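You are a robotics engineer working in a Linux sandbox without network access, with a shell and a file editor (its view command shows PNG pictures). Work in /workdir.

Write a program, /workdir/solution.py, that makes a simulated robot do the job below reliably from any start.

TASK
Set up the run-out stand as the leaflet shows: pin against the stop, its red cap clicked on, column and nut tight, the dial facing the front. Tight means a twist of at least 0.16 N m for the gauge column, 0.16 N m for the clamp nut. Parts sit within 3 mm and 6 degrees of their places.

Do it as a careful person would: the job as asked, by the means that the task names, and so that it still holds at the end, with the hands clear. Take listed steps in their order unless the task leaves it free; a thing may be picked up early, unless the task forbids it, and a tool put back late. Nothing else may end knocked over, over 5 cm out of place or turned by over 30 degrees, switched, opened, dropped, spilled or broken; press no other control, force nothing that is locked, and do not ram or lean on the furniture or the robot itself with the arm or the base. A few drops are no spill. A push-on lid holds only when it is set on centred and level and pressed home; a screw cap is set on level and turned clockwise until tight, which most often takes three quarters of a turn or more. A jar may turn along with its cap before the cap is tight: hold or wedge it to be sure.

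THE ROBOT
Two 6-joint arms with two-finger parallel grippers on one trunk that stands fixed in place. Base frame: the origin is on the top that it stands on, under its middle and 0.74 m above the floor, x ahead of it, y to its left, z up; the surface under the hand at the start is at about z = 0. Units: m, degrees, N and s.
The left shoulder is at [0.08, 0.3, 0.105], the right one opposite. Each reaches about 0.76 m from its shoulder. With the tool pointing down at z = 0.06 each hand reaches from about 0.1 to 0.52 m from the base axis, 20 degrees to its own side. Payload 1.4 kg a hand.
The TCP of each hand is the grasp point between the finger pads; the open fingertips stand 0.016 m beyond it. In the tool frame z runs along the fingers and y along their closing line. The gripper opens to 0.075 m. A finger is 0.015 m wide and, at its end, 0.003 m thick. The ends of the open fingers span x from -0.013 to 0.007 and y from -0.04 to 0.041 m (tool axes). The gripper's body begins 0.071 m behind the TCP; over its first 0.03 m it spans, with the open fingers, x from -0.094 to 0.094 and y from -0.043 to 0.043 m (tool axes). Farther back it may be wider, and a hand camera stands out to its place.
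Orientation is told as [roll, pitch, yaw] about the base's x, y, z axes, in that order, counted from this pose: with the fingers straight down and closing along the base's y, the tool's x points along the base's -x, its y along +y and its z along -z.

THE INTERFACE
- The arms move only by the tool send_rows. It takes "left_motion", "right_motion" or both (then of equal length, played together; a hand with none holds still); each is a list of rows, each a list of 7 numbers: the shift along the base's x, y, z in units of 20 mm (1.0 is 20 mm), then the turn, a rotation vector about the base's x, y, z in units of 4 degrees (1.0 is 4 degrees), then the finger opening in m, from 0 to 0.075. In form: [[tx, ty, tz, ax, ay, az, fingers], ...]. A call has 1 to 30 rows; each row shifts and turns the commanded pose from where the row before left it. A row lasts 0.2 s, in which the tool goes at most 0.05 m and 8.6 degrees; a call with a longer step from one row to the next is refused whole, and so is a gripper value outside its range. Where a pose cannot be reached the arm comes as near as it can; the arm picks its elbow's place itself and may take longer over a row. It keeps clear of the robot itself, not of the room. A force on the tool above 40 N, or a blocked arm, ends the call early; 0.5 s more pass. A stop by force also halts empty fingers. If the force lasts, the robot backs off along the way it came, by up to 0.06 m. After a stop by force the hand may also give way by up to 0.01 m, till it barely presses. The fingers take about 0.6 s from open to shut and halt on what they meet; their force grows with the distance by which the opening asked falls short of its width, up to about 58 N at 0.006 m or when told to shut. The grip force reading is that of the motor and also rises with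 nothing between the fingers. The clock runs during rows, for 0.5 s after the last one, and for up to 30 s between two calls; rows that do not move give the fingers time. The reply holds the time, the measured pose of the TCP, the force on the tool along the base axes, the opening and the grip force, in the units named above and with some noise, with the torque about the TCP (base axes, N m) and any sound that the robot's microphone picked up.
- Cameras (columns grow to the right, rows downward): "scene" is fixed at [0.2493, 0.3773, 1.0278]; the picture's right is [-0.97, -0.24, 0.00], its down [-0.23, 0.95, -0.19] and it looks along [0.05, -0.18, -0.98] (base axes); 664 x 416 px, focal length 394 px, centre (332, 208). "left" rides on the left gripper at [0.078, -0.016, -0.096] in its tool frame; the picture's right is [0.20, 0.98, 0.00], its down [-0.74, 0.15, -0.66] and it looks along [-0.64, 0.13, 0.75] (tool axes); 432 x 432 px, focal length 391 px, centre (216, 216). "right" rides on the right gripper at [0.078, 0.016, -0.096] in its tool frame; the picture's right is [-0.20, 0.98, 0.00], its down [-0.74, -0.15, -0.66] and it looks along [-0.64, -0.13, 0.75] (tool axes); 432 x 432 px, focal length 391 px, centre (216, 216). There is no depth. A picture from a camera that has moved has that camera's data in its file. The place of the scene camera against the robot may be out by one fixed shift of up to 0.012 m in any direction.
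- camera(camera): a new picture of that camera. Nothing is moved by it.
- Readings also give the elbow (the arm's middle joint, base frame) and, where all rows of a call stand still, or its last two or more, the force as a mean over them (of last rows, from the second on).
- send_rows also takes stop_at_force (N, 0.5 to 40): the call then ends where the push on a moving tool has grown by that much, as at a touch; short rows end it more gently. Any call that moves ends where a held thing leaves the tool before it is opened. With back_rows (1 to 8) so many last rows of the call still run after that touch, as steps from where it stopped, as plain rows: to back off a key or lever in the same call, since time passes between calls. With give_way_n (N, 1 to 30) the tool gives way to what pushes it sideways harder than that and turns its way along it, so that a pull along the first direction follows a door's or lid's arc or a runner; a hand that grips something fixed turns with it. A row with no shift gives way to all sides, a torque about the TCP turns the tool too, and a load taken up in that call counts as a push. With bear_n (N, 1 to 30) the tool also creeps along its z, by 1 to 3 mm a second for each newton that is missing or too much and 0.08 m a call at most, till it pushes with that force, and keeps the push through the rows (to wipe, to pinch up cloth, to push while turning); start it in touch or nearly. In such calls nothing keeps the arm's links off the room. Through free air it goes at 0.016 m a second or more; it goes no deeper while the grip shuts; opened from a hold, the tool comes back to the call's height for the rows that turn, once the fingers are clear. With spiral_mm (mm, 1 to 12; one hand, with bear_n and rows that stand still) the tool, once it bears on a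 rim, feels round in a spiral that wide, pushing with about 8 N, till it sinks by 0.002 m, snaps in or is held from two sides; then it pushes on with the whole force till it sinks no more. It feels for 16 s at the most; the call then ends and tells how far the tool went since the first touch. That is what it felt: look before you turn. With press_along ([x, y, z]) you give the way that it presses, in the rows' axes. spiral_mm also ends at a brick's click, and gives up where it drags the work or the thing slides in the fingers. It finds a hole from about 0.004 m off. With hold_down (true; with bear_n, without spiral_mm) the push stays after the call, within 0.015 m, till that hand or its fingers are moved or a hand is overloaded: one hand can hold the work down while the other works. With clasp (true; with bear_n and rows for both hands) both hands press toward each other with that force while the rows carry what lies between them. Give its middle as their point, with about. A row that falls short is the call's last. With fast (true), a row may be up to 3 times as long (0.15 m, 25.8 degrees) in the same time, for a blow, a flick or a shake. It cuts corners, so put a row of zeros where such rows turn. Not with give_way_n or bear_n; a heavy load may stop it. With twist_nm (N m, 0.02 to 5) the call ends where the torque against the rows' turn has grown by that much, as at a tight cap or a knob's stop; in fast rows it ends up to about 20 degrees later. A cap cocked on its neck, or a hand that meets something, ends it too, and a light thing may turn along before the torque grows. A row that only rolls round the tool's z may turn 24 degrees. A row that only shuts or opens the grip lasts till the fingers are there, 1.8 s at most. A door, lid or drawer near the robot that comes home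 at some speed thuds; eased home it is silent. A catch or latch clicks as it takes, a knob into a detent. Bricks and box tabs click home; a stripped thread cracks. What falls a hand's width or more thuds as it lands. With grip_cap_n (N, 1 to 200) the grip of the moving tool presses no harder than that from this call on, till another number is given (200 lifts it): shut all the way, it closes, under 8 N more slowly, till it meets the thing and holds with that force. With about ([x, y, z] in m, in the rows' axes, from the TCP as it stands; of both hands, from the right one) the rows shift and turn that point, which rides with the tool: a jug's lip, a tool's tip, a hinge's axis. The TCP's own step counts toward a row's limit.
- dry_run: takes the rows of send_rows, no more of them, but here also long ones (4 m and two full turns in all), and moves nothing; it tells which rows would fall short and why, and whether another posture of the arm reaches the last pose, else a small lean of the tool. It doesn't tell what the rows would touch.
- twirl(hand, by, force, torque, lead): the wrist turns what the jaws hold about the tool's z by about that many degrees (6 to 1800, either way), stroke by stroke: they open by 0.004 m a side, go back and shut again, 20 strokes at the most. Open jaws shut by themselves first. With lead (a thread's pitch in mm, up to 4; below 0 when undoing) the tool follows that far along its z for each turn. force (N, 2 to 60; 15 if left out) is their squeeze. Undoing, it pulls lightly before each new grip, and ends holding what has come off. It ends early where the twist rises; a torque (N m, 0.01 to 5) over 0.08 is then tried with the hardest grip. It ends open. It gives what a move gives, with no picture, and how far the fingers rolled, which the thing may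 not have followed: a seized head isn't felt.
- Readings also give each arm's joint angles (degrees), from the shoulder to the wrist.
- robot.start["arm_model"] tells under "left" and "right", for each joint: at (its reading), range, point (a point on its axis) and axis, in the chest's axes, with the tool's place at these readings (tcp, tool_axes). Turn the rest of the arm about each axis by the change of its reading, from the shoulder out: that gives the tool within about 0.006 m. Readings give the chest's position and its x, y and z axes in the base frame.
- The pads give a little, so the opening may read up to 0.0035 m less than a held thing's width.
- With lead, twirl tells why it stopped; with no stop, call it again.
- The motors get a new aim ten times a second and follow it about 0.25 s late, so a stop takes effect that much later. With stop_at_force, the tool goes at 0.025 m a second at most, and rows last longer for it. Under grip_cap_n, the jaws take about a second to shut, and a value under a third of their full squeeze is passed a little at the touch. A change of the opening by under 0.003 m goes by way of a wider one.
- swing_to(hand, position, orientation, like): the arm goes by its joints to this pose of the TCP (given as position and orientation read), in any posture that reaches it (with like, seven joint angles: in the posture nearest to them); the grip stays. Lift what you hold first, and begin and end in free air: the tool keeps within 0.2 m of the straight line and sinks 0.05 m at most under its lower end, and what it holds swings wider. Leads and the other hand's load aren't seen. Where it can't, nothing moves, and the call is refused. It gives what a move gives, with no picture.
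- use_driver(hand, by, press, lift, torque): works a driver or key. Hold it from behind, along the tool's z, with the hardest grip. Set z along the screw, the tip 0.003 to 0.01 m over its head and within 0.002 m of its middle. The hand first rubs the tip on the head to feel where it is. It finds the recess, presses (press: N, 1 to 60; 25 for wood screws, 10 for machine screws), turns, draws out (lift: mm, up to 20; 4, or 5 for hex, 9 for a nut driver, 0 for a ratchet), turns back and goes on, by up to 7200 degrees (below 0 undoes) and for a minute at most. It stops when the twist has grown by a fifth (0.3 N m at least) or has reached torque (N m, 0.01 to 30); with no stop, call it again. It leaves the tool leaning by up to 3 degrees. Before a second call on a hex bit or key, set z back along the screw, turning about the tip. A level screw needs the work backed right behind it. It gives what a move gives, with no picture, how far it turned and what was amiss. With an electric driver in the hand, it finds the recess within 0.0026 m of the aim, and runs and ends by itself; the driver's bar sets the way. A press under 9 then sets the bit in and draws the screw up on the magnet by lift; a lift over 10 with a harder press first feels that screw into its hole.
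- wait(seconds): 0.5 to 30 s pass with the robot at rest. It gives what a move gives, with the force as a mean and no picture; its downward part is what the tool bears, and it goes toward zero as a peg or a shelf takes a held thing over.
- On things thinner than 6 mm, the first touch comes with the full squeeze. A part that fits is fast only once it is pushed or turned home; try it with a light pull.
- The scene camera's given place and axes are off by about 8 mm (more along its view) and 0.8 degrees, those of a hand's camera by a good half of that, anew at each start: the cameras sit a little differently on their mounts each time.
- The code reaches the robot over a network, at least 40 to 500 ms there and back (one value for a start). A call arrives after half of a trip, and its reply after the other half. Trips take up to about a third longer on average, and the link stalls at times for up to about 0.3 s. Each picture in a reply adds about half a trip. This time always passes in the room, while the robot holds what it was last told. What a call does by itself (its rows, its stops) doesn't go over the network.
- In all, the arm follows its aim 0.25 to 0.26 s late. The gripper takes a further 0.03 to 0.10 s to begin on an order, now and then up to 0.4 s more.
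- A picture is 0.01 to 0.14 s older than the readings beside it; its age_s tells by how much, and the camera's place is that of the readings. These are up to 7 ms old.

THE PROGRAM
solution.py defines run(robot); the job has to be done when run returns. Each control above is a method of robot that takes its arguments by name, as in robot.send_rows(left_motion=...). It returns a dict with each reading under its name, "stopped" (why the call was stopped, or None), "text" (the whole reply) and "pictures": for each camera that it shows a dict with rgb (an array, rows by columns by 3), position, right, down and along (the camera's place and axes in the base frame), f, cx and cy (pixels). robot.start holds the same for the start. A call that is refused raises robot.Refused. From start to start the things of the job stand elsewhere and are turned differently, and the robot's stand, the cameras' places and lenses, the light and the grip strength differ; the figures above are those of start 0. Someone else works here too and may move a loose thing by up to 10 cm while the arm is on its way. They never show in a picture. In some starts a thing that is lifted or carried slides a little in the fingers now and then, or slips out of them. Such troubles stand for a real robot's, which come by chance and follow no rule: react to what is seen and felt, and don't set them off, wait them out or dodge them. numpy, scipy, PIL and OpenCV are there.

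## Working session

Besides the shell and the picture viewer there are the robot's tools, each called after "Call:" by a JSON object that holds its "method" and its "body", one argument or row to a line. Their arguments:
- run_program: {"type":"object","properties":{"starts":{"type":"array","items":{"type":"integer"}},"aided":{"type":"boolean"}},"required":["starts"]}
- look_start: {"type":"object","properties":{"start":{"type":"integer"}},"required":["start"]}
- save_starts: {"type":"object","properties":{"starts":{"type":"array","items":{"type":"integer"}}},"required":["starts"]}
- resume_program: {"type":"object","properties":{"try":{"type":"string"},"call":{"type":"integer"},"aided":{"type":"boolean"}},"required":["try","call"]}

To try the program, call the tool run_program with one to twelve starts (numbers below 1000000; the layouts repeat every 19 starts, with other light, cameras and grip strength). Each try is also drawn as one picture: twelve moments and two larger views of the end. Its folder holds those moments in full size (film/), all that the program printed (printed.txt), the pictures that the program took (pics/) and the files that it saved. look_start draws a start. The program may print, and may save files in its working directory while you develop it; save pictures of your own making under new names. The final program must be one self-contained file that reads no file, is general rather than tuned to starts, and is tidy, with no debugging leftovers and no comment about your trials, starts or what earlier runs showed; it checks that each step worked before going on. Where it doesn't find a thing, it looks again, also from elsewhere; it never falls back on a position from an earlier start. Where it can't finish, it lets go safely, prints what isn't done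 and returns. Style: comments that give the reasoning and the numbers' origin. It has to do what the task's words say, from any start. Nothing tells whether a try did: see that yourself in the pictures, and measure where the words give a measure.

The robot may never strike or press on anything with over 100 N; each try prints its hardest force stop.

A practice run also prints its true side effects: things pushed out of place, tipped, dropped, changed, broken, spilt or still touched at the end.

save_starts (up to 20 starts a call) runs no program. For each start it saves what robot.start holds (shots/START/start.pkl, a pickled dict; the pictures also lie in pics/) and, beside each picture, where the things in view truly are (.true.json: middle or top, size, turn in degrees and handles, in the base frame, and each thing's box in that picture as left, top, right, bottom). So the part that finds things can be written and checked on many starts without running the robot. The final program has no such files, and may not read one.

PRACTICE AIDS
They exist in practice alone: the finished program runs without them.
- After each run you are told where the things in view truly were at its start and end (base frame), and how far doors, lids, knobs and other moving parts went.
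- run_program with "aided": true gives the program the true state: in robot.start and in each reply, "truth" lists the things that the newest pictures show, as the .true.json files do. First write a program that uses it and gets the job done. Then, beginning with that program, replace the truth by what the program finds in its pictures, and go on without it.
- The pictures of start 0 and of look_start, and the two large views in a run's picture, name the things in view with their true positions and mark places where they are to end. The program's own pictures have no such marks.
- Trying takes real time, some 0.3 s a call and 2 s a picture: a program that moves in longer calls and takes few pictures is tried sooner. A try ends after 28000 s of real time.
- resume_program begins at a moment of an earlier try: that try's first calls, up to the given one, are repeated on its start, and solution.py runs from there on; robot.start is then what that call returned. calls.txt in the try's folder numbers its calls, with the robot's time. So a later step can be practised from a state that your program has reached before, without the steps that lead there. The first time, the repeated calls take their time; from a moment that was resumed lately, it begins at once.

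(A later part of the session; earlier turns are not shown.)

```bash
cd /workdir && cat src/g_finder.py
```

```text
# ---------------------------------------------------------------- finding things

def guesses(view, eye, kind, stances, floor, known, wanted, count=5):
    """Rough poses of a thing that lies on a level floor, where a picture shows something not yet known.

    wanted tells for points whether the thing's middle may be there. Gives (score, pose, how rough in metres).
    """
    free = cv2.dilate(view.cover(known, inv(eye)) | view.blind, np.ones((7, 7))) == 0
    paint = (free & (view.colours == kind.colour)).astype(np.float32)
    rows, columns = np.nonzero(cv2.blur(paint, (9, 9)) > 0.3)
    height = floor + np.mean([apply(stance, kind.middle)[2] for stance, _ in stances])
    rays = view.rays(np.c_[columns, rows]) @ eye[:3, :3].T
    spots = eye[:3, 3] + rays * ((eye[2, 3] - height) / np.maximum(-rays[:, 2:], 1e-3))
    spots = spots[wanted(spots)] if len(spots) else spots
    found = []
    while len(spots) > 8:       # patch by patch, as the outline changes with the side from which it is seen
        patch = np.linalg.norm(spots - spots[0], axis=1) < 2 * kind.radius + 0.03
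        seeds, spots = spots[patch], spots[~patch]
        if len(seeds) > 8:
            found += _search_patch(view, eye, kind, stances, floor, seeds, view.field * free[..., None], paint)
    best = []
    for guess in sorted(found, key=lambda guess: -guess[0]):
        if len(best) < count and not any(alike(kind, guess[1], other[1], 3 * guess[2]) for other in best):
            best.append(guess)
    return best


def _search_patch(view, eye, kind, stances, floor, seeds, field, paint):
    """The best place near the seeds for each stance and heading, by the picture's edges and colour."""
    to_camera, centre = inv(eye), seeds.mean(0) * [1, 1, 0] + floor * Z
    pixel = apply(to_camera, centre)[2] / view.f
    step = max(1.8 * pixel, kind.radius / 16)
    field, paint = (cv2.GaussianBlur(image, (0, 0), 0.75 * step / pixel) for image in (field, paint))
    # Steel shows its colour only in places, so the middle may lie some way from any seed.
    reach = round(0.6 * kind.radius / step)
    cells = ((seeds - centre)[:, :2] / step).round().astype(int)
    corner = cells.min(0) - reach
    grid = np.zeros(cells.max(0) - corner + reach + 1, np.uint8)
    grid[tuple((cells - corner).T)] = 1
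    cells = np.argwhere(cv2.dilate(grid, cv2.getStructuringElement(cv2.MORPH_ELLIPSE, (2 * reach + 1,) * 2))) + corner
    shifts = np.c_[cells * step, np.zeros(len(cells))]
    seen_shifts = (shifts @ eye[:3, :3]).astype(np.float32)[:, None]
    found = []
    for stance, period in stances:
        across = np.linalg.norm(apply(stance, kind.shape.edges[:, :3])[:, :2], axis=1).max()
        for heading in np.arange(0, period, 1.5 * step / across / DEG) if period > 360 / ROUND else [0]:
            pose = frame(about(Z, heading), centre) @ stance
            points, normals, weights = (a[::1 + len(a) // 90] for a in view.silhouette(kind.shape, to_camera @ pose))
            edge = apply(to_camera @ pose, points).astype(np.float32)
            inside = (0.6 * edge[::6] + 0.4 * apply(to_camera @ pose, kind.middle)).astype(np.float32)
            scores = agreement(field, view.pixels(edge + seen_shifts), normals, weights)
            scores += 0.1 * sample(paint, view.pixels(inside + seen_shifts)).mean(1)
            found.append((scores.max(), shifted(pose, shifts[scores.argmax()]), step))
    return found


def alike(kind, A, B, within):
    """Whether two poses of a thing put all its points in the same places, but for its symmetry."""
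    D = inv(A) @ B @ kind.turns
    shift = np.linalg.norm(D[:, :3, :3] @ kind.middle + D[:, :3, 3] - kind.middle, axis=1)
    swing = np.sqrt(np.maximum(0, 3 - np.trace(D[:, :3, :3], axis1=1, axis2=2))) - 0.13 * (len(kind.turns) >= ROUND)
    return (shift + kind.radius * np.maximum(swing, 0)).min() < within


def right_colours(view, kind, seen):
    """Whether a thing at a pose in the camera's frame has its own colour; a dial shows its face or its dark back."""
    if kind is DIAL:
        hub = apply(seen, MM * DIAL_HUB * Z)
        front = unit(hub) @ seen[:3, 1]
        disc = apply(seen, MM * np.array([(x, -9.6 * np.sign(front), DIAL_HUB + z) for x in (-12, 12) for z in (-12, 12)]))
        if abs(front) < 0.25 or not view.shows(hub, -0.02) or sample(view.blind, view.pixels(disc)[None]).any():
            return True
        light = np.median(view.tone[(view.colours == MAT) | (view.blind == 0)])
        return (np.median(sample(view.tone, view.pixels(disc)[None])) > 0.9 * light) == (front > 0)
    colours = view.colours[view.cover(kind.shape, seen) > view.blind]
    return kind.colour == GREY or (colours == kind.colour).sum() > 0.35 * len(colours)


def in_scene(view, kind, known, feet):
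    """The best fit of a large thing in the scene camera's picture, if it is a sure one."""
    eye, fits = camera_pose(view.picture), []

    def wanted(spots):
        return (spots[:, 0] > 0) & (np.linalg.norm(spots[:, None] - feet, axis=2).min(1) < 0.3 + 1.8 * kind.radius)

    for _, pose, rough in guesses(view, eye, kind, kind.stances, 0, known, wanted, 8):
        fits.append(view.match(kind.shape, inv(eye) @ pose, doubt([rough / MM, rough / MM, 8], [0.8, 0.8, 3]),
                               Shape().fill(known, inv(eye)), 2))
    fits = [(fit.score * fit.length / (fit.length + 60), fit.pose) for fit in fits if fit]
    belief, seen = max(fits, key=lambda fit: fit[0], default=(0, None))
    log('scene', kind.name, '%.2f' % belief)  #dbg
    if belief > Bench.GOOD:
        pose = eye @ seen
        return frame(about(Z, bearing(pose[:3, 0])), pose[:3, 3] * [1, 1, 0])


class Finder:
    """Puts things on the map, at first and again after they have moved."""
    REACH = 0.68        # farther from its foot the arm can take nothing up
    # Joints 2 to 6 with the hand drawn in and well above the parts: looking near by, and farther out.
    NEAR, FAR = np.radians([(-25, 101, 99, 0, 0), (-5, 74, 99, 0, 0)])

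    def __init__(self, bench, middle):
        self.bench, self.hand, self.survey = bench, bench.hand, bench.survey
        self.heading = bearing(middle - self.hand.arm.foot)
        self.beliefs = []  #dbg

    def _fit(self, view, thing, pose, covariance):
        return view.match(thing.kind.shape, inv(self.survey.camera(view.q)) @ pose,
                          covariance + self.survey.view_doubt(view.q, pose), self.bench.screens(view, [thing]), 2)

    def _best_views(self, views, thing, pose):
        """Up to three pictures that show most of a thing at a pose, and largest."""
        def worth(view):
            seen = inv(self.survey.camera(view.q)) @ pose
            if not view.shows(apply(seen, thing.kind.middle), thing.kind.radius):
                return 0
            return view.trace(thing.kind.shape, seen, self.bench.screens(view, [thing]))[2].sum() / np.linalg.norm(seen[:3, 3])

        worths = [worth(view) for view in views]
        return [views[i] for i in np.argsort(worths)[::-1][:3] if worths[i] > 0.3 * max(worths)]

    def choose(self, thing, options, views, least):
        """Put a thing on the map at the one of some rough poses that the pictures bear out, if any."""
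        kind, best, tried = thing.kind, None, []
        for pose, covariance in options:
            showing = self._best_views(views, thing, pose)
            first = showing and self._fit(showing[0], thing, pose, covariance)
            if not first or first.score < least - 0.1:
                continue
            fitted = self.survey.camera(showing[0].q) @ first.pose
            if any(alike(kind, fitted, other, 0.002) for other in tried):
                continue
            tried.append(fitted)
            matches = [first] + [self._fit(view, thing, fitted, 0.3 * covariance) for view in showing[1:]]
            pairs = sorted([pair for pair in zip(showing, matches) if pair[1]], key=lambda pair: -pair[1].score)
            # A short piece of edge fits nearly anywhere, so it takes a good part of the whole to convince.
            found = sum(m.score * m.length * (1 if right_colours(view, kind, m.pose) else 0.6) for view, m in pairs)
            belief = found / (sum(m.length for _, m in pairs) + 0.2 * View.silhouette(kind.shape, first.pose)[2].sum())
            self.beliefs.append(round(float(belief), 2))  #dbg
            if belief > least:
                least, best = belief, (pose, covariance, pairs)
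        log(' choose', kind.name, len(options), sorted(self.beliefs)[::-1][:4], show(best[0]) if best else None); self.beliefs = []  #dbg
        if best:
            pose, covariance, ((view, match), *others) = best
            self.bench.enter(thing, pose, covariance)
            self.survey.add(thing.key, view.q, match)
            for view, _ in others:
                self.bench.sight(view, thing)
        return bool(best)

    def on_floor(self, thing, views, stances, near, within, floor=0.0, under=(), lean=0.3):
        """Rough poses of a thing on the table, or on top of other things, that are worth a closer fit."""
        known, found, options = self.bench.obstacles([thing, *under]), [], []

        def wanted(spots):
            ok = np.linalg.norm((spots - near)[:, :2], axis=1) < within
            for other in under:
                ok &= other.kind.shape.distance(apply(inv(self.bench.pose(other)), spots * [1, 1, 0] + 0.8 * floor * Z)) < 0
            return ok

        for view in views:
            found += guesses(view, self.survey.camera(view.q), thing.kind, stances, floor, known, wanted, 4 + len(stances))
        for _, pose, rough in sorted(found, key=lambda guess: -guess[0]):
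            if len(options) < 8 + 3 * len(stances) and not any(alike(thing.kind, pose, other, 2 * rough) for other, _ in options):
                spread = doubt([1.5 * rough / MM, 1.5 * rough / MM, 0.3 + 0.6 * lean], [lean, lean, 4])
                to_part = carried(frame(pose[:3, :3], -pose[:3, :3] @ thing.kind.middle))
                options.append((pose, to_part @ spread @ to_part.T))
        return options

    def in_holder(self, thing):
        """The poses that a part can have in its hole of the holder, whichever way round that stands."""
        if thing.kind not in HOLES:
            return []
        x, z = HOLES[thing.kind]
        return [(holder @ turn @ at(x, 0, z, about(Z, heading)), doubt([2, 2, 0.5], [1, 1, 8]))
                for holder in self.bench.poses(HOLDER) for turn in HOLDER.turns
                for heading in (range(0, 360, 30) if thing.kind is DIAL else [0])]

    def upright(self, thing, views, least):
        """Search for a thing that stands as it was laid out."""
        options = self.in_holder(thing) or self.on_floor(thing, views, thing.kind.stances[:1], self.hand.arm.foot, self.REACH)
        return self.choose(thing, options, views, least)

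    def anyhow(self, thing, views, near, within, least, hints=(), lean=0.3):
        """Search for a thing that may lie on any side, on the table, the plate or the holder."""
        stances = thing.kind.stances[thing.kind in HOLES:]
        options = [*hints, *self.in_holder(thing), *self.on_floor(thing, views, stances, near, within, lean=lean)]
        if thing.kind.grips:
            for other in self.bench.loose(PLATE) + self.bench.loose(HOLDER):
                floor = MM * (SEAT if other.kind is PLATE else HOLDER_TOP)
                options += self.on_floor(thing, views, stances, near, within, floor, [other], lean)
        return self.choose(thing, options, views, least)

    def sweep(self, posture):
        """Pictures of all the table that the arm can work on; each overlaps two thirds of the last."""
        headings, views = self.heading + np.arange(-72, 73, 18), []
        for heading in headings[::1 if self.hand.q[0] < self.heading * DEG else -1]:
            if self.bench.space().reach(np.r_[heading * DEG, posture]):
                views.append(self.hand.look())
        return views

    def note_spots(self, views):
        """Where a part may be put down: bare mat in some picture, or where a part stands now."""
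        bench, disc = self.bench, np.array([0.012 * r * about(Z, a)[:, 0] for r in range(4) for a in range(0, 360, 30)])
        bench.spots = [bench.pose(thing)[:3, 3] * [1, 1, 0] for thing in bench.things if thing.kind.grips and not bench.sunk(thing)]
        for r, heading in itertools.product((0.23, 0.28, 0.33), self.heading + np.arange(-90, 91, 6)):
            spot = self.hand.arm.foot + r * about(Z, heading)[:, 0]
            for view in views:
                seen = apply(inv(self.survey.camera(view.q)), spot + disc)
                if view.shows(seen[0], -0.045) and (view.colours[tuple(view.pixels(seen).astype(int).T[::-1])] == MAT).all():
                    bench.spots.append(spot)
                    break

    def first(self):
        """Find everything, and learn the arm's errors on the way."""
        bench, hand = self.bench, self.hand
        for gap in 0.02, 0.045, OPEN:
            hand.grip(gap)
            hand.seat_camera(hand.look())
        bench.unsure = Shape().block((-900, -900, 0), (900, 900, 95))       # the column is the tallest on the table
        views, scene = self.sweep(self.NEAR), bench.scene()
        if not self.upright(bench.plate, views[len(views) // 2 - 1:][:3], 0.62):
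            views += self.sweep(self.FAR)
            if not self.upright(bench.plate, views, bench.SURE):
                raise Setback('the base plate is not to be seen')
        for view, thing in itertools.product(views, bench.loose(LEAFLET)):
            bench.sight(view, thing)
        # Large things go first, so that small ones are not taken for their corners.
        kinds = [HOLDER, STOP, SLEEVE, CAP, ARM, VEE, VEE, COLUMN, NUT, PIN, DIAL, ROD] + [LEAFLET] * (not bench.loose(LEAFLET))
        missing = [Thing(kind) for kind in kinds]
        missing = [thing for thing in missing if thing.kind in HOLES or not self.upright(thing, views, bench.SURE)]
        for holder in bench.poses(HOLDER):
            bench.unsure.fill(Shape().block((-88, -35, 0), (88, 35, 165)), holder)
            views += filter(None, [bench.inspect(holder[:3, 3] + 0.08 * Z, heading, 55, 0.27) for heading in (-35, 35)])
        missing = [thing for thing in missing if not self.upright(thing, views, bench.SURE if thing.kind not in HOLES else bench.GOOD)]
        if missing:
            views += self.sweep(self.FAR)
            missing = [thing for thing in missing if not self.upright(thing, views, bench.GOOD)]
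        for thing in missing:
            if thing.kind is not LEAFLET and not self.anyhow(thing, views, hand.arm.foot, self.REACH, bench.GOOD):
                self.again(thing, bench.pose(bench.plate))
        bench.unsure = Shape()
        self.calibrate(scene)
        self.note_spots(views)

    def calibrate(self, scene):
        """See the plate from seven sides, which tells the errors of all joints apart; then place the scene camera."""
        bench = self.bench
        for heading, slant, distance, y in ((0, 35, 0.26, 0), (70, 35, 0.22, 0), (60, 55, 0.16, 20), (0, 10, 0.2, 0),
                                            (0, 60, 0.18, -33), (-60, 55, 0.16, 20), (-90, 35, 0.2, 0)):
            view = bench.inspect(apply(bench.pose(bench.plate), MM * np.array([0, y, SEAT])), heading, slant, distance)
            if view and not bench.sight(view, bench.plate):
                self.again(bench.plate, bench.pose(bench.plate))
                scene = bench.scene()
        log('errors', self.survey.errors / DEG, six(offset(self.hand.nominal, self.survey.mount)))  #dbg
        eye, plate = camera_pose(scene.picture), bench.pose(bench.plate)
        match = scene.match(PLATE.shape, inv(eye) @ plate, doubt([20, 20, 10], [0.6, 0.6, 2]), bench.solids([bench.plate], eye))
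        if match and match.score > bench.SURE:
            bench.scene_eye = plate @ inv(match.pose)
        if match: log('scene eye', '%.2f' % match.score, six(offset(inv(eye) @ plate, match.pose)))  #dbg

    def again(self, thing, last, hints=()):
        """Find a thing that has been moved or has fallen: first round its last pose, then everywhere."""
        bench, near, views = self.bench, last[:3, 3] * [1, 1, 0], []
        riders = {other: inv(last) @ bench.pose(other) for other in bench.things if thing.kind is HOLDER and bench.sunk(other)}
        riders.update({other: other.seat for other in bench.fitted() if thing is bench.plate})
        tall = max(corners[:, 2].max() for corners in thing.kind.shape.corners) if thing.kind not in HOLES else 0.03
        bench.unsure = Shape().lathe([(130, 0, 0), (130, tall / MM, 0)], near / MM)
        bench.things = [other for other in bench.things if other is not thing and other not in riders]
        for other, pose in riders.items():
            bench.unsure.fill(other.kind.shape, last @ pose)
        hints = [(pose, doubt(2.5, 3)) for pose in hints]

        def found():
            for sides in (-30, 30), (-80, 80, 0):
                views.extend(filter(None, [bench.inspect(near + 0.02 * Z, side, 35 if side else 10, 0.28) for side in sides]))
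                if self.anyhow(thing, views, near, 0.17, bench.SURE, hints):
                    return True
            if self.anyhow(thing, views, near, 0.17, bench.SURE, lean=8):
                return True
            views.extend(self.sweep(self.NEAR) + self.sweep(self.FAR))
            return self.anyhow(thing, views, self.hand.arm.foot, self.REACH, bench.GOOD, hints, 5)

        try:
            if not found():
                raise Setback('the %s is not to be found' % thing.kind.name)
        finally:
            bench.things += riders
            bench.unsure = Shape()
        for other, pose in riders.items():
            if other.seat is None:
                self.choose(other, self.in_holder(other), views, bench.FAINT)
```

```bash
cd /workdir && cat src/h_fitter.py; cat dev/build.py dev/debug.py
```

```text
# ---------------------------------------------------------------- picking up and fitting

BACK = at(0, 0, -45)        # from here the camera sees a part just beyond the fingertips
PLAY = 0.02                 # how much wider than a part the fingers come to it
HOVER = 0.014               # the gap at which a part is first held over its place


class Planner:
    """Finds grips that serve at both ends of a carry, and rests for a change of grip where there are none."""
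    REGRIP = 5.0        # the cost of one more carry

    def __init__(self, bench, thing, grips):
        self.bench, self.thing, self.kind, self.grips = bench, thing, thing.kind, grips
        self.poses, self.widths, self.liking = map(np.array, zip(*grips))
        self.spaces = {(width, play): bench.space(width + play, False, [thing])
                       for width in set(self.widths) for play in (PLAY, PLAY / 2)}

    def access(self, place, play, through=True):
        """For each grip and each turn of the part, what it costs to have the hand on it at a place.

        With through, the way in and out counts too, and whether the camera sees the part from there.
        """
        poses = place.pose @ self.kind.turns @ self.poses[:, None]
        costs, out = np.full(poses.shape[:2], np.inf), (place.depth + HOVER) * place.way
        for width in set(self.widths):
            space = self.spaces[width, play]
            ok = (self.widths == width)[:, None] & (poses[..., 2, 2] < 0.1) & (abs(poses[..., 2, 1]) < 0.6)
            costs[ok] = space.cost(poses[ok][:, None])
            ok &= costs < np.inf
            if through and ok.any():
                T, survey = poses[ok], self.bench.survey
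                costs[ok] += space.cost(np.stack([shifted(T, out / 2), shifted(T, out), T @ at(0, 0, -22), T @ BACK], 1))
                costs[ok] += 1.5 * space.obstacles.hides(T[:, :3, 3], (T @ BACK @ survey.mount)[:, :3, 3])
                costs[ok] += 0.3 * abs(survey.motor_joints(T)[:, 4:]).sum(1)
        return costs

    def seating(self, goal):
        """The same for the part's final place; what is screwed on needs room for a long clockwise stroke."""
        costs = self.access(goal, PLAY / 2)
        if self.kind in SCREWED:
            free = self.access(goal, PLAY, False) < 2
            run = np.cumprod([np.roll(free, steps, 1) for steps in range(12)], 0).sum(0)
            costs += np.where(run > 3, 0.7 * (12 - run), np.inf)
        return costs

    def picks(self, taking, setting):
        """Grips, each with a turn of the part as it lies, best first."""
        total = taking + setting[:, None]
        order = zip(*np.unravel_index(np.argsort(total, None)[:20], total.shape))
        return [(self.grips[g], self.kind.turns[i]) for g, i in order if total[g, i] < np.inf]

    def first_leg(self, start, goal):
        """The place to which the part goes next, and the picks that get it there."""
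        taking, setting = self.access(start, PLAY), self.seating(goal).min(1) + self.liking
        direct = (taking.min(1) + setting).min()
        rests = self.bench.rests(self.thing) if direct > self.REGRIP + 3 else []
        log(' plan', self.kind.name, 'direct %.1f' % direct, len(rests))  #dbg
        if rests:
            holds = np.array([self.access(rest, PLAY).min(1) for rest in rests])
            # Lying on its side, a round part may roll away.
            regrips = self.REGRIP + 3 * np.array([len(self.kind.turns) >= ROUND and abs(rest.pose[2, 2]) < 0.5 for rest in rests])
            onward = (holds + setting).min(1) + regrips
            hops = np.array([(hold + holds + 0.5 * self.liking).min(1) for hold in holds]) + regrips[:, None]
            for _ in range(2):
                onward = np.minimum(onward, (hops + onward).min(1))
            totals = (holds + taking.min(1) + 0.5 * self.liking).min(1) + onward
            best = totals.argmin()
            log('   via %.1f' % totals[best], show(rests[best].pose))  #dbg
            if totals[best] < direct:
                return rests[best], self.picks(taking, holds[best] + 0.5 * self.liking)
        return goal, self.picks(taking, setting)


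class Fitter:
    """Takes a part from where it is to its place."""
    PITCH = 0.00125         # of the M8 threads
    TWIST = 0.3             # nearly twice what is asked, as the torque is only reckoned from the motors

    def __init__(self, bench):
        self.bench, self.hand, self.survey = bench, bench.hand, bench.survey
        self.looked_for = None      # the part that a search has just found; a fainter match will do for it

    def grasp(self, thing, picks, out):
        """Close the fingers on a part, by the first of the picks that the arm can get to."""
        bench, hand = self.bench, self.hand
        bench.watch()
        for grip, turn in picks:
            T, gap = bench.pose(thing) @ turn @ grip.pose, min(OPEN, grip.width + PLAY)
            space, hand.opening = bench.space(max(gap, hand.gap)), gap
            if space.go(T @ BACK, then=[T, shifted(T, out)]):
                break
        else:
            raise Setback('the arm cannot get at the ' + thing.kind.name)
        log(' pick', thing.kind.name, show(grip.pose), (hand.q / DEG).round())  #dbg
        least, self.looked_for = bench.GOOD - 0.05 if thing is self.looked_for else bench.SURE, None
        for _ in range(3):
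            view = hand.look()
            match = bench.sight(view, thing, least)
            if not match:
                raise Missing(thing)
            pose = self.survey.camera(view.q) @ match.pose @ turn
            T = pose @ grip.pose
            if np.linalg.norm((T @ BACK)[:3, 3] - hand.tool[:3, 3]) < 0.008:
                break
            hand.line(T @ BACK)
        bench.watch(view)
        hand.line(shifted(T @ at(0, 0, -5), 0.005 * Z))
        hand.settle(shifted(T, 0.004 * Z), within=0.0008)       # leaning fingertips would wedge on the mat
        hand.line(T, 0.002)
        hold = inv(hand.tool) @ pose
        hand.grip(0)
        log('  gripped', hand.gap, hand.reply[hand.side + '_grip_force'], six(offset(inv(grip.pose), hold)))  #dbg
        if not -0.005 < hand.gap - grip.width < 0.002:
            hand.grip(gap)
            hand.line(T @ BACK)
            raise Missing(thing)
        # The pads centre the part and square it up, but leave it as it was in their own plane.
        slid = offset(np.eye(4), hold @ grip.pose) * [1, 0, 1, 0, 1, 0]
        bench.held, bench.hold, hand.width = thing, nudge(np.eye(4), slid) @ inv(grip.pose), grip.width
        return T

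    def check_hold(self, view):
        """See how the part lies in the fingers now; it may have slid between the pads."""
        bench = self.bench
        kind, to_part = bench.held.kind, carried(bench.hold)
        expected, screens = inv(self.survey.mount) @ bench.hold, bench.screens(view, [bench.held])
        best, least = None, bench.FAINT
        for mm, degrees in (1, 1.5), (4, 7):
            match = view.match(kind.shape, expected, to_part @ doubt([mm, 0.4, mm], [0.7, degrees, 0.7]) @ to_part.T, screens)
            if match and match.score > least:
                best, least = match, match.score + 0.05
        if best:
            log('  hold', 'score %.2f len %d' % (best.score, best.length), six(offset(np.eye(4), self.survey.mount @ best.pose @ inv(bench.hold))), self.hand.gap, snap('hold', view, [(kind.shape, best.pose)]))  #dbg
            bench.hold = self.survey.mount @ best.pose
        else:
            log('  hold NOT SEEN', snap('hold', view, [(kind.shape, expected)]))  #dbg
            self.hand.grip(0)       # a new reading of the opening tells whether it is gone

    def plate_here(self, view):
        """The plate's pose as this very picture has it, so that what is left of the arm's errors cancels."""
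        bench = self.bench
        stand, screens = bench.stand(), bench.screens(view, [bench.plate] + bench.fitted())
        expected, covariance = self.survey.expect(view.q, bench.plate.key)
        match = view.match(stand, expected, 2 * covariance + doubt([0.7, 0.7, 0.3], 0.1), screens)
        if match: log('  plate', 'score %.2f len %d' % (match.score, match.length), six(offset(expected, match.pose)), snap('plate', view, [(stand, match.pose)] + ([(bench.held.kind.shape, inv(self.survey.mount) @ bench.hold)] if bench.held else [])))  #dbg
        if not match or match.length < 60:      # too little of it is in view to tell
            return bench.pose(bench.plate)
        if match.score < bench.SURE:            # it may have been pushed along
            spread = doubt([5, 5, 0.3], [0.1, 0.1, 2])
            wide = view.match(stand, expected, covariance + spread, screens)
            if wide and wide.score > max(bench.SURE, match.score + 0.12):
                log('  plate shifted', 'score %.2f' % wide.score, six(offset(expected, wide.pose)))  #dbg
                match = wide
                bench.enter(bench.plate, bench.pose(bench.plate), spread)
                self.survey.add(bench.plate.key, view.q, match)
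            elif match.score < bench.FAINT:
                raise Missing(bench.plate)
        return self.survey.camera(view.q) @ match.pose

    def bring(self, places, final=False):
        """Carry the held part to just before the best of some places; gives that place and the part's turn."""
        bench, kind = self.bench, self.bench.held.kind
        bench.watch()
        planner = Planner(bench, bench.held, [Grip(inv(bench.hold), self.hand.width, 0)])
        costs = np.array([(planner.seating(place) if final else planner.access(place, PLAY / 2))[0] for place in places])
        for i, j in zip(*np.unravel_index(np.argsort(costs, None)[:6], costs.shape)):
            place, home = places[i], places[i].pose @ kind.turns[j] @ inv(bench.hold)
            if costs[i, j] < np.inf and bench.space().go(shifted(home, (place.depth + HOVER) * place.way), 0.025, [home]):
                return place, kind.turns[j]
        raise Setback('the arm cannot bring the %s to its place' % kind.name)

    def line_up(self, seat):
        """Hold the part 4 mm before its place, by sight; gives the tool's pose at home and the way out."""
        bench, hand, kind = self.bench, self.hand, self.bench.held.kind
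        for _ in range(5):
            view = hand.look()
            self.check_hold(view)
            plate = self.plate_here(view)
            home, way = plate @ seat @ inv(bench.hold), plate[:3, :3] @ kind.way
            near = shifted(home, (kind.depth + 0.004) * way)
            miss = difference(hand.tool @ bench.hold, near @ bench.hold)
            log('  miss', six(miss))  #dbg
            hand.settle(near, bench.hold[:3, 3])
            if np.linalg.norm(miss[:3]) < 0.0015:
                break
        return home, way

    def slide(self, home, way, depth, press):
        """Let the part go in, by short steps, till the arm trails by press; gives how far it stays short of home.

        The arm pushes with about 3.3 N for each millimetre that it trails.
        """
        hand, tip = self.hand, self.bench.hold[:3, 3]
        level = short = (apply(hand.tool, tip) - apply(home, tip)) @ way
        hand.clicked = False
        while level > -press and short - level < press + 0.001 and not (hand.clicked and short < 0.003):
            before, level = level, max(-press, level - (0.005 if 0.004 < short < depth - 0.005 and short - level < 0.002 else 0.002))
            hand.line(shifted(home, level * way), 0.0025, shifted(home, before * way))
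            miss = apply(hand.tool, tip) - apply(home, tip)
            short = miss @ way
            log('     slide level %.1f short %.1f' % (level / MM, short / MM), ((miss - way * short) / MM).round(1), six(difference(hand.tool, home))[3:], hand.force)  #dbg
        return short

    def insert(self, seat):
        """Put the held part into its place, or onto the start of its thread; gives its pose there."""
        bench, hand, kind = self.bench, self.hand, self.bench.held.kind
        press = 0.011 if kind is CAP else 0.003 if kind in SCREWED else 0.004
        enough = {COLUMN: 0.0045, NUT: 0.0075}.get(kind, 0.002)     # a thread takes 3 and 6 mm before the seat
        for attempt in range(4):
            home, way = self.line_up(seat)
            short = self.slide(home, way, kind.depth, press)
            if short > enough and attempt % 2:
                hand.line(shifted(home, short * way))
                hand.send([hand.aim] * 3, bear_n=10, spiral_mm=3, press_along=(-way).tolist())
                log('   spiral', hand.reply['text'][-300:])  #dbg
                short = self.slide(hand.tool @ inv(bench.hold) if False else home, way, kind.depth, press)
            if short > enough:      # the part may be home all the same, if it has slid in the fingers
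                self.check_hold(hand.look())
                short = (hand.tool @ bench.hold - home @ bench.hold)[:3, 3] @ way
            if short < enough:
                return home, way, short
            hand.line(shifted(home, (kind.depth + 0.008) * way), 0.005)
            hand.resume()
        raise Setback('the %s does not go into its place' % kind.name)
"""build.py [extra dev files...]  -> solution.py ; lib.py always = src only. Lines ending '#dbg' are dropped with --final."""
import sys,glob,re
final='--final' in sys.argv
src=''.join(open(f).read() for f in sorted(glob.glob('/workdir/src/*.py')))
clean=''.join(l for l in src.splitlines(True) if not l.rstrip().endswith('#dbg'))
dbg=open('/workdir/dev/debug.py').read()
open('/workdir/dev/lib.py','w').write(src+'\n'+dbg)
extra=''.join('\n'+open(f).read() for f in sys.argv[1:] if not f.startswith('--'))
if '--lib' not in sys.argv:
    open('/workdir/solution.py','w').write(clean if final else src+'\n'+dbg+extra)
import pickle as _pickle, time as _time
np.set_printoptions(precision=2,suppress=True,linewidth=200)
_LOG=[None,0,_time.time()]
def log(*a):
    if _LOG[0] is None: _LOG[0]=open('log.txt','w')
    print('[%4d]'%(_time.time()-_LOG[2]),*a,file=_LOG[0],flush=True)
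def six(v): return (np.asarray(v)*np.r_[[1000]*3,[1/DEG]*3]).round(2)
def show(T): return '%s %s'%((T[:3,3]*1000).round(1),Rotation.from_matrix(T[:3,:3]).as_euler('xyz',degrees=True).round(1))
def draw(view,items,scale=2):
    im=cv2.resize(np.ascontiguousarray(view.rgb[:,:,::-1]),None,fx=scale,fy=scale,interpolation=cv2.INTER_CUBIC)
    for k,(shape,pose) in enumerate(items):
        P=view.trace(shape,pose)[0]
        for u in (view.pixels(apply(pose,P))+0.5)*scale-0.5:
            cv2.circle(im,(int(round(u[0]*4)),int(round(u[1]*4))),3,[(0,255,255),(255,0,255),(255,255,0),(0,0,255)][k%4],-1,cv2.LINE_AA,2)
    return im
def snap(tag,view,items):
    _LOG[1]+=1
    cv2.imwrite('d%03d_%s.jpg'%(_LOG[1],tag.replace(' ','_')),draw(view,items)[::-1,::-1][100:],[1,88])
    return _LOG[1]
_TAP=[]
def tap(h,aim,n,options):
    extra={k:v for k,v in h.reply.items() if k not in h.robot.start and 'mean force' not in k and 'joints allow' not in k}
    if extra: log('   KEYS',str(extra)[:400])
    _TAP.append(dict(side=h.side,t=h.reply['time'],aim=h.arm.solve(aim),q=h.q,n=n,opt=options,stopped=h.reply['stopped'],force=h.force,moment=h.reply[h.side+'_moment'],joints=h.reply[h.side+'_joint angles']))
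    if len(_TAP)%10==0: _pickle.dump(_TAP,open('tap.pkl','wb'))
```

```bash
cd /workdir && cat dev/x4.py dev/x5.py dev/t19.py dev/seed.py dev/t11.py dev/t10.py; ls runs | tail -30; cat shots/0/pics/000_scene.true.json | head -c 2500
```

```text
def run(robot):
    L,Rr=[Hand(robot,s) for s in('left','right')]
    for k in (L,Rr):
        k.must(k.paced([k.q,np.clip(k.arm.solve(shifted(k.read,0.05*Z)),k.arm.limits[:,0]+.05,k.arm.limits[:,1]-.05),np.r_[k.q[0],np.radians([-25,95,85,0,0])]],0.03))
    rng=np.random.default_rng(0);q=rng.uniform(L.arm.limits[:,0]+.1,L.arm.limits[:,1]-.1,(300000,6));q[:,0]=rng.uniform(-1.4,0,len(q))
    T=L.arm.chain(q)[0];C=T@L.nominal;tgt=np.array([0.27,-0.3,0.24]);d=tgt-C[:,:3,3]
    cost=np.linalg.norm(C[:,:3,3]-[0.27,0.1,0.27],axis=1)*10+np.arccos((unit(d)*(C[:,:3,:3]@unit([0,-.15,1]))).sum(1))*3+(T[:,2,3]<0.19)*9
    q=q[cost.argmin()];log(q/DEG,cost.min())
    L.must(L.paced([L.q,q],0.03));out=[]
    for yaw in (0,90,-90,45):
        T=frame(about(Z,yaw)@DOWN,[0.27,-0.3,0.12])
        Rr.must(Rr.paced([Rr.q,Rr.arm.solve(T)],0.03))
        v=L.look();out.append(dict(pic={k:v.picture[k] for k in v.picture},qL=L.q,qR=Rr.q,gap=Rr.gap))
    _pickle.dump(out,open('views.pkl','wb'))
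    # friction: joint steps back and forth
    h=Rr;base=h.arm.solve(frame(DOWN,[0.38,-0.42,0.09]));h.must(h.paced([h.q,base],0.03))
    for sc in (1,-1,1):
      for i in range(8):
        base=base+sc*np.radians([0.25,0.25,-0.25,0.4,0.4,0.4])
        h.must([h.arm.chain(base)[0]])
    for i in range(14):
        base=h.arm.solve(frame(about(Z,rng.uniform(-90,60))@about(Y,rng.uniform(-20,20))@DOWN,[rng.uniform(0.28,0.42),rng.uniform(-0.5,-0.4),rng.uniform(0.06,0.1)]))
        if h.arm.margin(base)<3: continue
        h.must(h.paced([h.q,base],0.03));h.must([h.aim]*3)
        for k in range(2):
            base=base+np.radians(rng.normal(0,0.6,6));h.must([h.arm.chain(base)[0]])
    _pickle.dump(_TAP,open('tap.pkl','wb'))
def run(robot):
    out=dict(start={k:v for k,v in robot.start.items()},views=[])
    def keep(h,tag):
        r=robot.camera(camera=h.side);p=r['pictures'][h.side]
        out['views'].append(dict(tag=tag,side=h.side,pic=dict(p),gap=h.gap,truth=r.get('truth')))
    def scene():
        r=robot.camera(camera='scene');out['views'].append(dict(tag='scene',pic=dict(r['pictures']['scene']),truth=r.get('truth'),q=[k.q for k in hands]))
    T=truth_list(robot.start['truth']);hands=[Hand(robot,s) for s in('left','right')]
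    TB=truth_pose([t for t in T if t['name']=='stand base'][0])
    h,idle=hands if TB[1,3]>0 else hands[::-1]
    for k in hands:
        first=np.clip(k.arm.solve(shifted(k.read,0.04*Z-0.07*about(Z,k.q[0]/DEG)[:,0])),k.arm.limits[:,0]+.05,k.arm.limits[:,1]-.05)
        k.must(k.paced([k.q,first,np.r_[k.q[0],np.radians([-25,101,99,0,0])]],0.03));keep(k,'tuck')
    scene()
    for g in (0.045,0.02,0.075):
        h.grip(g);keep(h,'fingers')
    sp=Space(h,robot_body(hands,idle),OPEN);az=bearing(TB[:3,3]-h.arm.foot)
    for a in range(72,-73,-18):
        q=np.radians([az+a,-25,101,99,0,0]);P=h.paced([h.q,q],0.035);room=sp.room(q[None])[0]
        ok=h.allowed(P[::-2][::-1]);log(a,round(az+a),'room',room,ok)
        if ok: h.must(P);keep(h,'sweep')
    h.must(h.paced([h.q,np.radians([az,-25,101,99,0,0])],0.035));scene()
    _pickle.dump(out,open('data.pkl','wb'))
    if not out['start']['time']<1e9 or round(TB[0,3]*1000)%3: return
    rng=np.random.default_rng(1);T0=frame(about(Z,az)@DOWN,h.arm.foot+about(Z,az)@[0.27,0,0.14])
    h.must(h.paced([h.q,h.survey.motor_joints(T0)],0.03))
    for i in range(5):
        T=nudge(T0,np.r_[rng.normal(0,[.01,.01,.003]),rng.normal(0,0.01,3)]);log('target',i,h.settle(T,(0,0,0.03)))
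        for d in (2,4,6,8):
            W=shifted(T,-d*MM*Z);h.line(W);log('    down',((apply(W,(0,0,.03))-apply(h.tool,(0,0,.03)))/MM).round(1))
    h.send([moved(h.aim,np.r_[0.005,0,0,0,0,0.04])]);h.aim=moved(h.aim,-np.r_[0.005,0,0,0,0,0.04]);log('offset',six(difference(h.aim,h.read)))
    h.aim=h.read;h.sure=False;t=h.reply['time'];h.resume();log('resumed',h.sure,h.reply['time']-t,six(difference(h.aim,h.read)),h.reply['text'][:100])
    for i in range(2):
        h.send([h.aim]*3);log('  still',six(difference(h.aim,h.read)))
from data import *
import os;os.makedirs('/tmp/f',exist_ok=True);os.chdir('/tmp/f')
import lib
from lib import *
lib.snap=lambda *a:0
exec(open('/workdir/dev/seed.py').read())
from mont import mont
import time
class R: pass
def views(D,h,tag):
    return [View(v['pic'],h.arm.solve(camera_pose(v['pic'])@inv(h.nominal)),v['gap']) for v in D['views'] if v['tag']==tag]
for s in map(int,sys.argv[1:]) if sys.argv[1:] else range(19):
    D=load(s);r=R();r.start=D['start'];hands=[Hand(r,x) for x in('left','right')]
    sc=[v for v in D['views'] if v['tag']=='scene'][0]
    for h,q in zip(hands,sc['q']): h.q=q
    T=sum([truth_list(v['truth']) for v in D['views'] if v['truth']],[])+truth_list(r.start['truth'])
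    TB=truth_pose([x for x in T if x['name']=='stand base'][0])
    h,idle=hands if TB[1,3]>0 else hands[::-1]
    for v in views(D,h,'fingers'): h.seat_camera(v)
    V=views(D,h,'sweep')
    for v in V: v.set_hand(h.survey.mount)
    b=Bench(h,robot_body(hands,[idle]));F=Finder(b)
    b.enter(Thing(LEAFLET),nudge(truth_pose([x for x in T if x['name']=='leaflet'][0]),np.r_[.01,.012,0,0,0,.02]),doubt([20,20,.5],[.3,.3,2]))
    out=[];t0=time.time()
    for k in (PLATE,HOLDER,PIN,ROD,DIAL,STOP,SLEEVE,CAP,ARM,VEE,VEE,COLUMN,NUT):
        th=b.plate if k is PLATE else Thing(k);F.beliefs=[];t=time.time();ok=F.upright(th,V)
        if k is PLATE:
            if not ok: print(s,'NO PLATE',F.beliefs);break
            for v in V: b.sight(v,b.things[0])
            fix=b.pose(b.plate)@inv(TB)
        e='NONE'
        if ok:
            tp=min([fix@truth_pose(x) for x in T if KINDS.get(x['name']) is k],key=lambda p:np.linalg.norm(p[:3,3]-b.pose(th)[:3,3]))
            o=min([six(offset(tp@u,b.pose(th))) for u in k.turns],key=lambda o:abs(o[3:]).sum());d=np.linalg.norm(o[:2])
            e='' if d<4 and (abs(o[5])<4 or len(k.turns)>=24) else 'ERR(%.0f,%.0f)'%(d,o[5])
        B=sorted(F.beliefs)[::-1]+[0,0];out.append('%s %d/%d%s'%(k.name.split()[-1],100*B[0],100*B[1],e)+(' %.0fs'%(time.time()-t) if time.time()-t>8 else ''))
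    print(s,'%.0fs'%(time.time()-t0),'|'.join(out),flush=True)
    mont([draw(v,[(t.kind.shape,inv(h.survey.camera(v.q))@b.pose(t)) for t in b.things if v.shows(apply(inv(h.survey.camera(v.q))@b.pose(t),t.kind.middle),t.kind.radius)],1) for v in V],'/tmp/f/s%d.png'%s,3,1,True)
KINDS={'stand base':PLATE,'vee block':VEE,'end stop':STOP,'stepped test pin':PIN,'guide rod':ROD,'height sleeve':SLEEVE,'gauge arm':ARM,'dial gauge':DIAL,'turning cap':CAP,'gauge column':COLUMN,'clamp nut':NUT,'gauge holder':HOLDER,'leaflet':LEAFLET}
def truth_list(t): return t['things'] if isinstance(t,dict) else t
def truth_pose(t): return frame(about(Z,t['yaw']),[*t['centre'][:2],t['foot_top_z'][0]])
def seeded(robot):
    T=truth_list(robot.start['truth'])
    if not any(t['name']=='gauge holder' for t in T):
        r=[t for t in T if t['name']=='guide rod'][0];c=np.array(r['centre'])-about(Z,r['yaw'])@[0.008,0,0];T=T+[dict(name='gauge holder',centre=list(c),yaw=r['yaw'],foot_top_z=[0,.046])]
    hands=[Hand(robot,s) for s in('left','right')]
    TB=truth_pose([t for t in T if t['name']=='stand base'][0])
    h,idle=hands if TB[1,3]>0 else hands[::-1]
    for k in hands:
        k.must(k.paced([k.q,np.clip(k.arm.solve(shifted(k.read,0.04*Z-0.07*about(Z,k.q[0]/DEG)[:,0])),k.arm.limits[:,0]+.05,k.arm.limits[:,1]-.05),np.r_[k.q[0],np.radians([-25,95,85,0,0])]],0.03))
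    b=Bench(h,robot_body(hands,idle));b.enter(b.plate,TB,doubt([15,15,0.5],[0.2,0.2,3]))
    def seed(T,fix):
        for t in T:
            k=KINDS.get(t['name'])
            if k and k is not PLATE:
                loose=k in(PIN,ROD,DIAL)
                b.enter(Thing(k),fix@truth_pose(t),doubt([4,4,0.5],[1.5,1.5,3] if loose else [.2,.2,3]))
    seed(T,np.eye(4))
    b.inspect(b.pose([t for t in b.things if t.kind is VEE][0])[:3,3],0,30,0.25)
    for g in (0.075,0.045,0.02):
        h.grip(g);log('seat',h.seat_camera(h.look()),six(offset(h.nominal,h.survey.mount)))
    h.opening=OPEN
    for az,el,d,pt in [(0,35,.26,(0,0)),(70,35,.22,(0,0)),(60,55,.16,(0,20)),(0,10,.2,(0,0)),(0,60,.18,(0,-33)),(-60,55,.16,(0,20)),(-90,35,.2,(0,0))]:
        v=b.inspect(apply(b.pose(b.plate),np.r_[pt,22]*MM),az,el,d)
        if v: b.sight(v,b.plate)
    log('errors',h.survey.errors/DEG)
    b.things=[b.plate];b.fix=b.pose(b.plate)@inv(TB);b.fix=frame(about(Z,bearing(b.fix[:3,0])));b.fix[:2,3]=(b.pose(b.plate)[:3,3]-b.fix[:3,:3]@TB[:3,3])[:2]
    seed(T,b.fix)
    return b
def reseed(b,thing):
    T=[t for t in truth_list(b.hand.robot.camera(camera='scene')['truth'])+truth_list(b.hand.robot.camera(camera=b.hand.side)['truth']) if KINDS.get(t['name']) is thing.kind]
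    if T:
        t=min(T,key=lambda t:np.linalg.norm((b.fix@truth_pose(t))[:3,3]-b.pose(thing)[:3,3]));log('reseed',t)
        b.enter(thing,b.fix@truth_pose(t),doubt([4,4,0.5],[.2,.2,3]))
def true_seat(b,kind):
    T=truth_list(b.hand.robot.camera(camera='scene')['truth'])+truth_list(b.hand.robot.camera(camera=b.hand.side)['truth'])
    B=[t for t in T if t['name']=='stand base']
    for t in {str(t['centre']):t for t in T if KINDS.get(t['name']) is kind}.values():
        if B: log('  TRUE',t['name'],(apply(inv(truth_pose(B[0])),t['centre'])*1000).round(),t['yaw']-B[0]['yaw'],t['tilt'],t['foot_top_z'],t['size'],'base',B[0]['centre'],B[0]['yaw'])
from lib import *
import pickle,json,glob,time,sys
exec(open('/workdir/dev/seed.py').read())
class R: pass
def world(s):
    r=R();r.start=pickle.load(open(f'/workdir/shots/{s}/start.pkl','rb'));T={}
    for f in glob.glob(f'/workdir/shots/{s}/pics/*true.json'):
        for t in json.load(open(f))['things']: T[t['name']+str(t['centre'])]=t
    hands=[Hand(r,x) for x in('left','right')];h,idle=hands if s not in(10,14,15) else hands[::-1]
    idle.q=np.r_[idle.q[0],np.radians([-25,95,85,0,0])]
    b=Bench(h,robot_body(hands,idle))
    for t in T.values():
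        k=KINDS.get(t['name'])
        if k: b.enter(b.plate if k is PLATE else Thing(k),truth_pose(t),doubt(1,1))
    return b
def why(b,sp,paths):
    q=b.survey.motor_joints(paths);m=b.hand.arm.margin(q);rm=sp.room(np.nan_to_num(q).reshape(-1,6)).reshape(m.shape)*1000
    i=np.argmax(np.minimum(m.min(1),rm.min(1)));return '%s %s %s'%(m[i].round().astype(int),rm[i].round().astype(int),np.nan_to_num(q[i,0]/DEG).round().astype(int))
if __name__=='__main__':
  for a in sys.argv[1:]:
    s,n=map(int,a.split(':'));b=world(s)
    for kind,seat in STEPS[:n]:
        th=[t for t in b.things if t.kind is kind and t.seat is None]
        if th: th[0].seat=seat
    kind,seat=STEPS[n];th=[t for t in b.things if t.kind is kind and t.seat is None][0];P=b.pose(b.plate);way=P[:3,:3]@kind.way;print('start',s,kind.name)
    for g in kind.grips[::max(1,len(kind.grips)//4)]:
        T=b.pose(th)@kind.turns@g.pose;A=why(b,b.space(g.width+.02,[th]),np.stack([T,shifted(T,(kind.sunk+.015)*Z),T@BACK],1))
        T=P@seat@kind.turns@g.pose;B=why(b,b.space(g.width+.01,[th]),np.stack([T,shifted(T,(kind.depth+.014)*way),T@BACK],1))
        print('  tilt',round(angle(-Z,g.pose[:3,2])),'pick',A,'| place',B)
from t11 import *
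import lib
lib.log=lambda *a:None
for s in range(19):
    b=world(s);out=[];t0=time.time()
    for kind,seat in STEPS:
        th=[t for t in b.things if t.kind is kind and t.seat is None]
        if not th: out.append('    -    ');continue
        th=th[0];P=b.pose(b.plate);goal=Place(P@seat,P[:3,:3]@kind.way,kind.depth);tag=''
        for _ in range(3):
            pl,c=Planner(b,th).first_leg(Place(b.pose(th),Z,b.sunk(th)),goal)
            if pl is goal: break
            tag+='H' if pl.pose[2,3]>0.03 else 'T';b.enter(th,pl.pose,doubt(1,1))
        th.seat=seat
        out.append('%1s%4.1f/%3d'%(tag,c[0].cost,round(angle(-Z,c[0].grip.pose[:3,2]))) if c else '   NONE  ')
    print('%2d'%s,*out,round(time.time()-t0,1))
011_start14
011_start4
011_start9
012_start4
013_start4
013_start9
014_start1
014_start4
015_start1
015_start17
015_start9
016_start0
016_start1
016_start2
016_start3
016_start4
016_start5
016_start6
016_start7
016_start8
016_start9
017_start10
017_start11
017_start12
017_start13
017_start14
017_start15
017_start16
017_start17
017_start18
{"time_s": 0.0, "things": [{"name": "stand base", "centre": [0.325, 0.173, 0.016], "size": [0.208, 0.132, 0.031], "yaw": -108.0, "tilt": 0, "foot_top_z": [0.0, 0.031], "box": [284, 154, 358, 247]}, {"name": "vee block", "centre": [0.261, 0.344, 0.02], "size": [0.026, 0.044, 0.04], "yaw": -147.0, "tilt": 0, "foot_top_z": [0.0, 0.04], "box": [315, 259, 331, 280]}, {"name": "vee block", "centre": [0.321, 0.44, 0.02], "size": [0.026, 0.044, 0.04], "yaw": -16.0, "tilt": 0, "foot_top_z": [0.0, 0.04], "box": [280, 291, 299, 312]}, {"name": "end stop", "centre": [0.414, 0.373, 0.031], "size": [0.016, 0.016, 0.062], "yaw": -122.0, "tilt": 0, "foot_top_z": [0.0, 0.062], "box": [255, 260, 267, 271]}, {"name": "stepped test pin", "centre":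 [0.549, 0.313, 0.083], "size": [0.012, 0.012, 0.15], "yaw": -104.0, "tilt": 0, "foot_top_z": [0.008, 0.158], "box": [199, 219, 218, 231]}, {"name": "guide rod", "centre": [0.562, 0.365, 0.065], "size": [0.01, 0.01, 0.094], "yaw": -104.0, "tilt": 0, "foot_top_z": [0.018, 0.112], "box": [193, 242, 206, 249]}, {"name": "height sleeve", "centre": [0.261, -0.055, 0.025], "size": [0.024, 0.024, 0.051], "yaw": -171.0, "tilt": 0, "foot_top_z": [0.0, 0.051], "box": [355, 117, 366, 133]}, {"name": "gauge arm", "centre": [0.106, 0.077, 0.008], "size": [0.03, 0.108, 0.016], "yaw": 132.0, "tilt": 0, "foot_top_z": [0.0, 0.016], "box": [384, 172, 426, 201]}, {"name": "dial gauge", "centre": [0.578, 0.433, 0.061], "size": [0.056, 0.02, 0.109], "yaw": -92.0, "tilt": 0, "foot_top_z": [0.006, 0.115], "box": [174, 259, 193, 284]}, {"name": "turning cap", "centre": [0.144, 0.002, 0.009], "size": [0.036, 0.036, 0.017], "yaw": -136.0, "tilt": 0, "foot_top_z": [0.0, 0.017], "box": [390, 150, 404, 164]}, {"name": "gauge column", "centre": [0.226, 0.0, 0.045], "size": [0.028, 0.028, 0.09], "yaw": -128.0, "tilt": 0, "foot_top_z": [0.0, 0.09], "box": [362, 136, 374, 155]}, {"name": "clamp nut", "centre": [0.182, 0.055, 0.01], "size": [0.032, 0.032, 0.02], "yaw": -149.0, "tilt": 0, "foot_top_z": [0.0, 0.02], "box": [373, 165, 385, 178]}, {"name": "gauge holder", "centre": [0.564, 0.373, 0.023], "size": [0.176, 0.054, 0.046], "yaw": -104.0, "tilt": 0, "foot_top_z": [0.0, 0.046], "box": [184, 221, 229, 287]}, {"name": "marker pen", "centre": [0.262, -0.346, 0.009], "size": [0.135, 0.02, 0.018], "yaw": -165.0, "tilt": 0, "foot_top_z": [0.0, 0.018], "box": [360, 32, 407, 39]}, {"name": "leaflet", "centre": [0.607, 0.029, 0.133], "size": [0.42, 0.193, 0.265], "yaw":
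```

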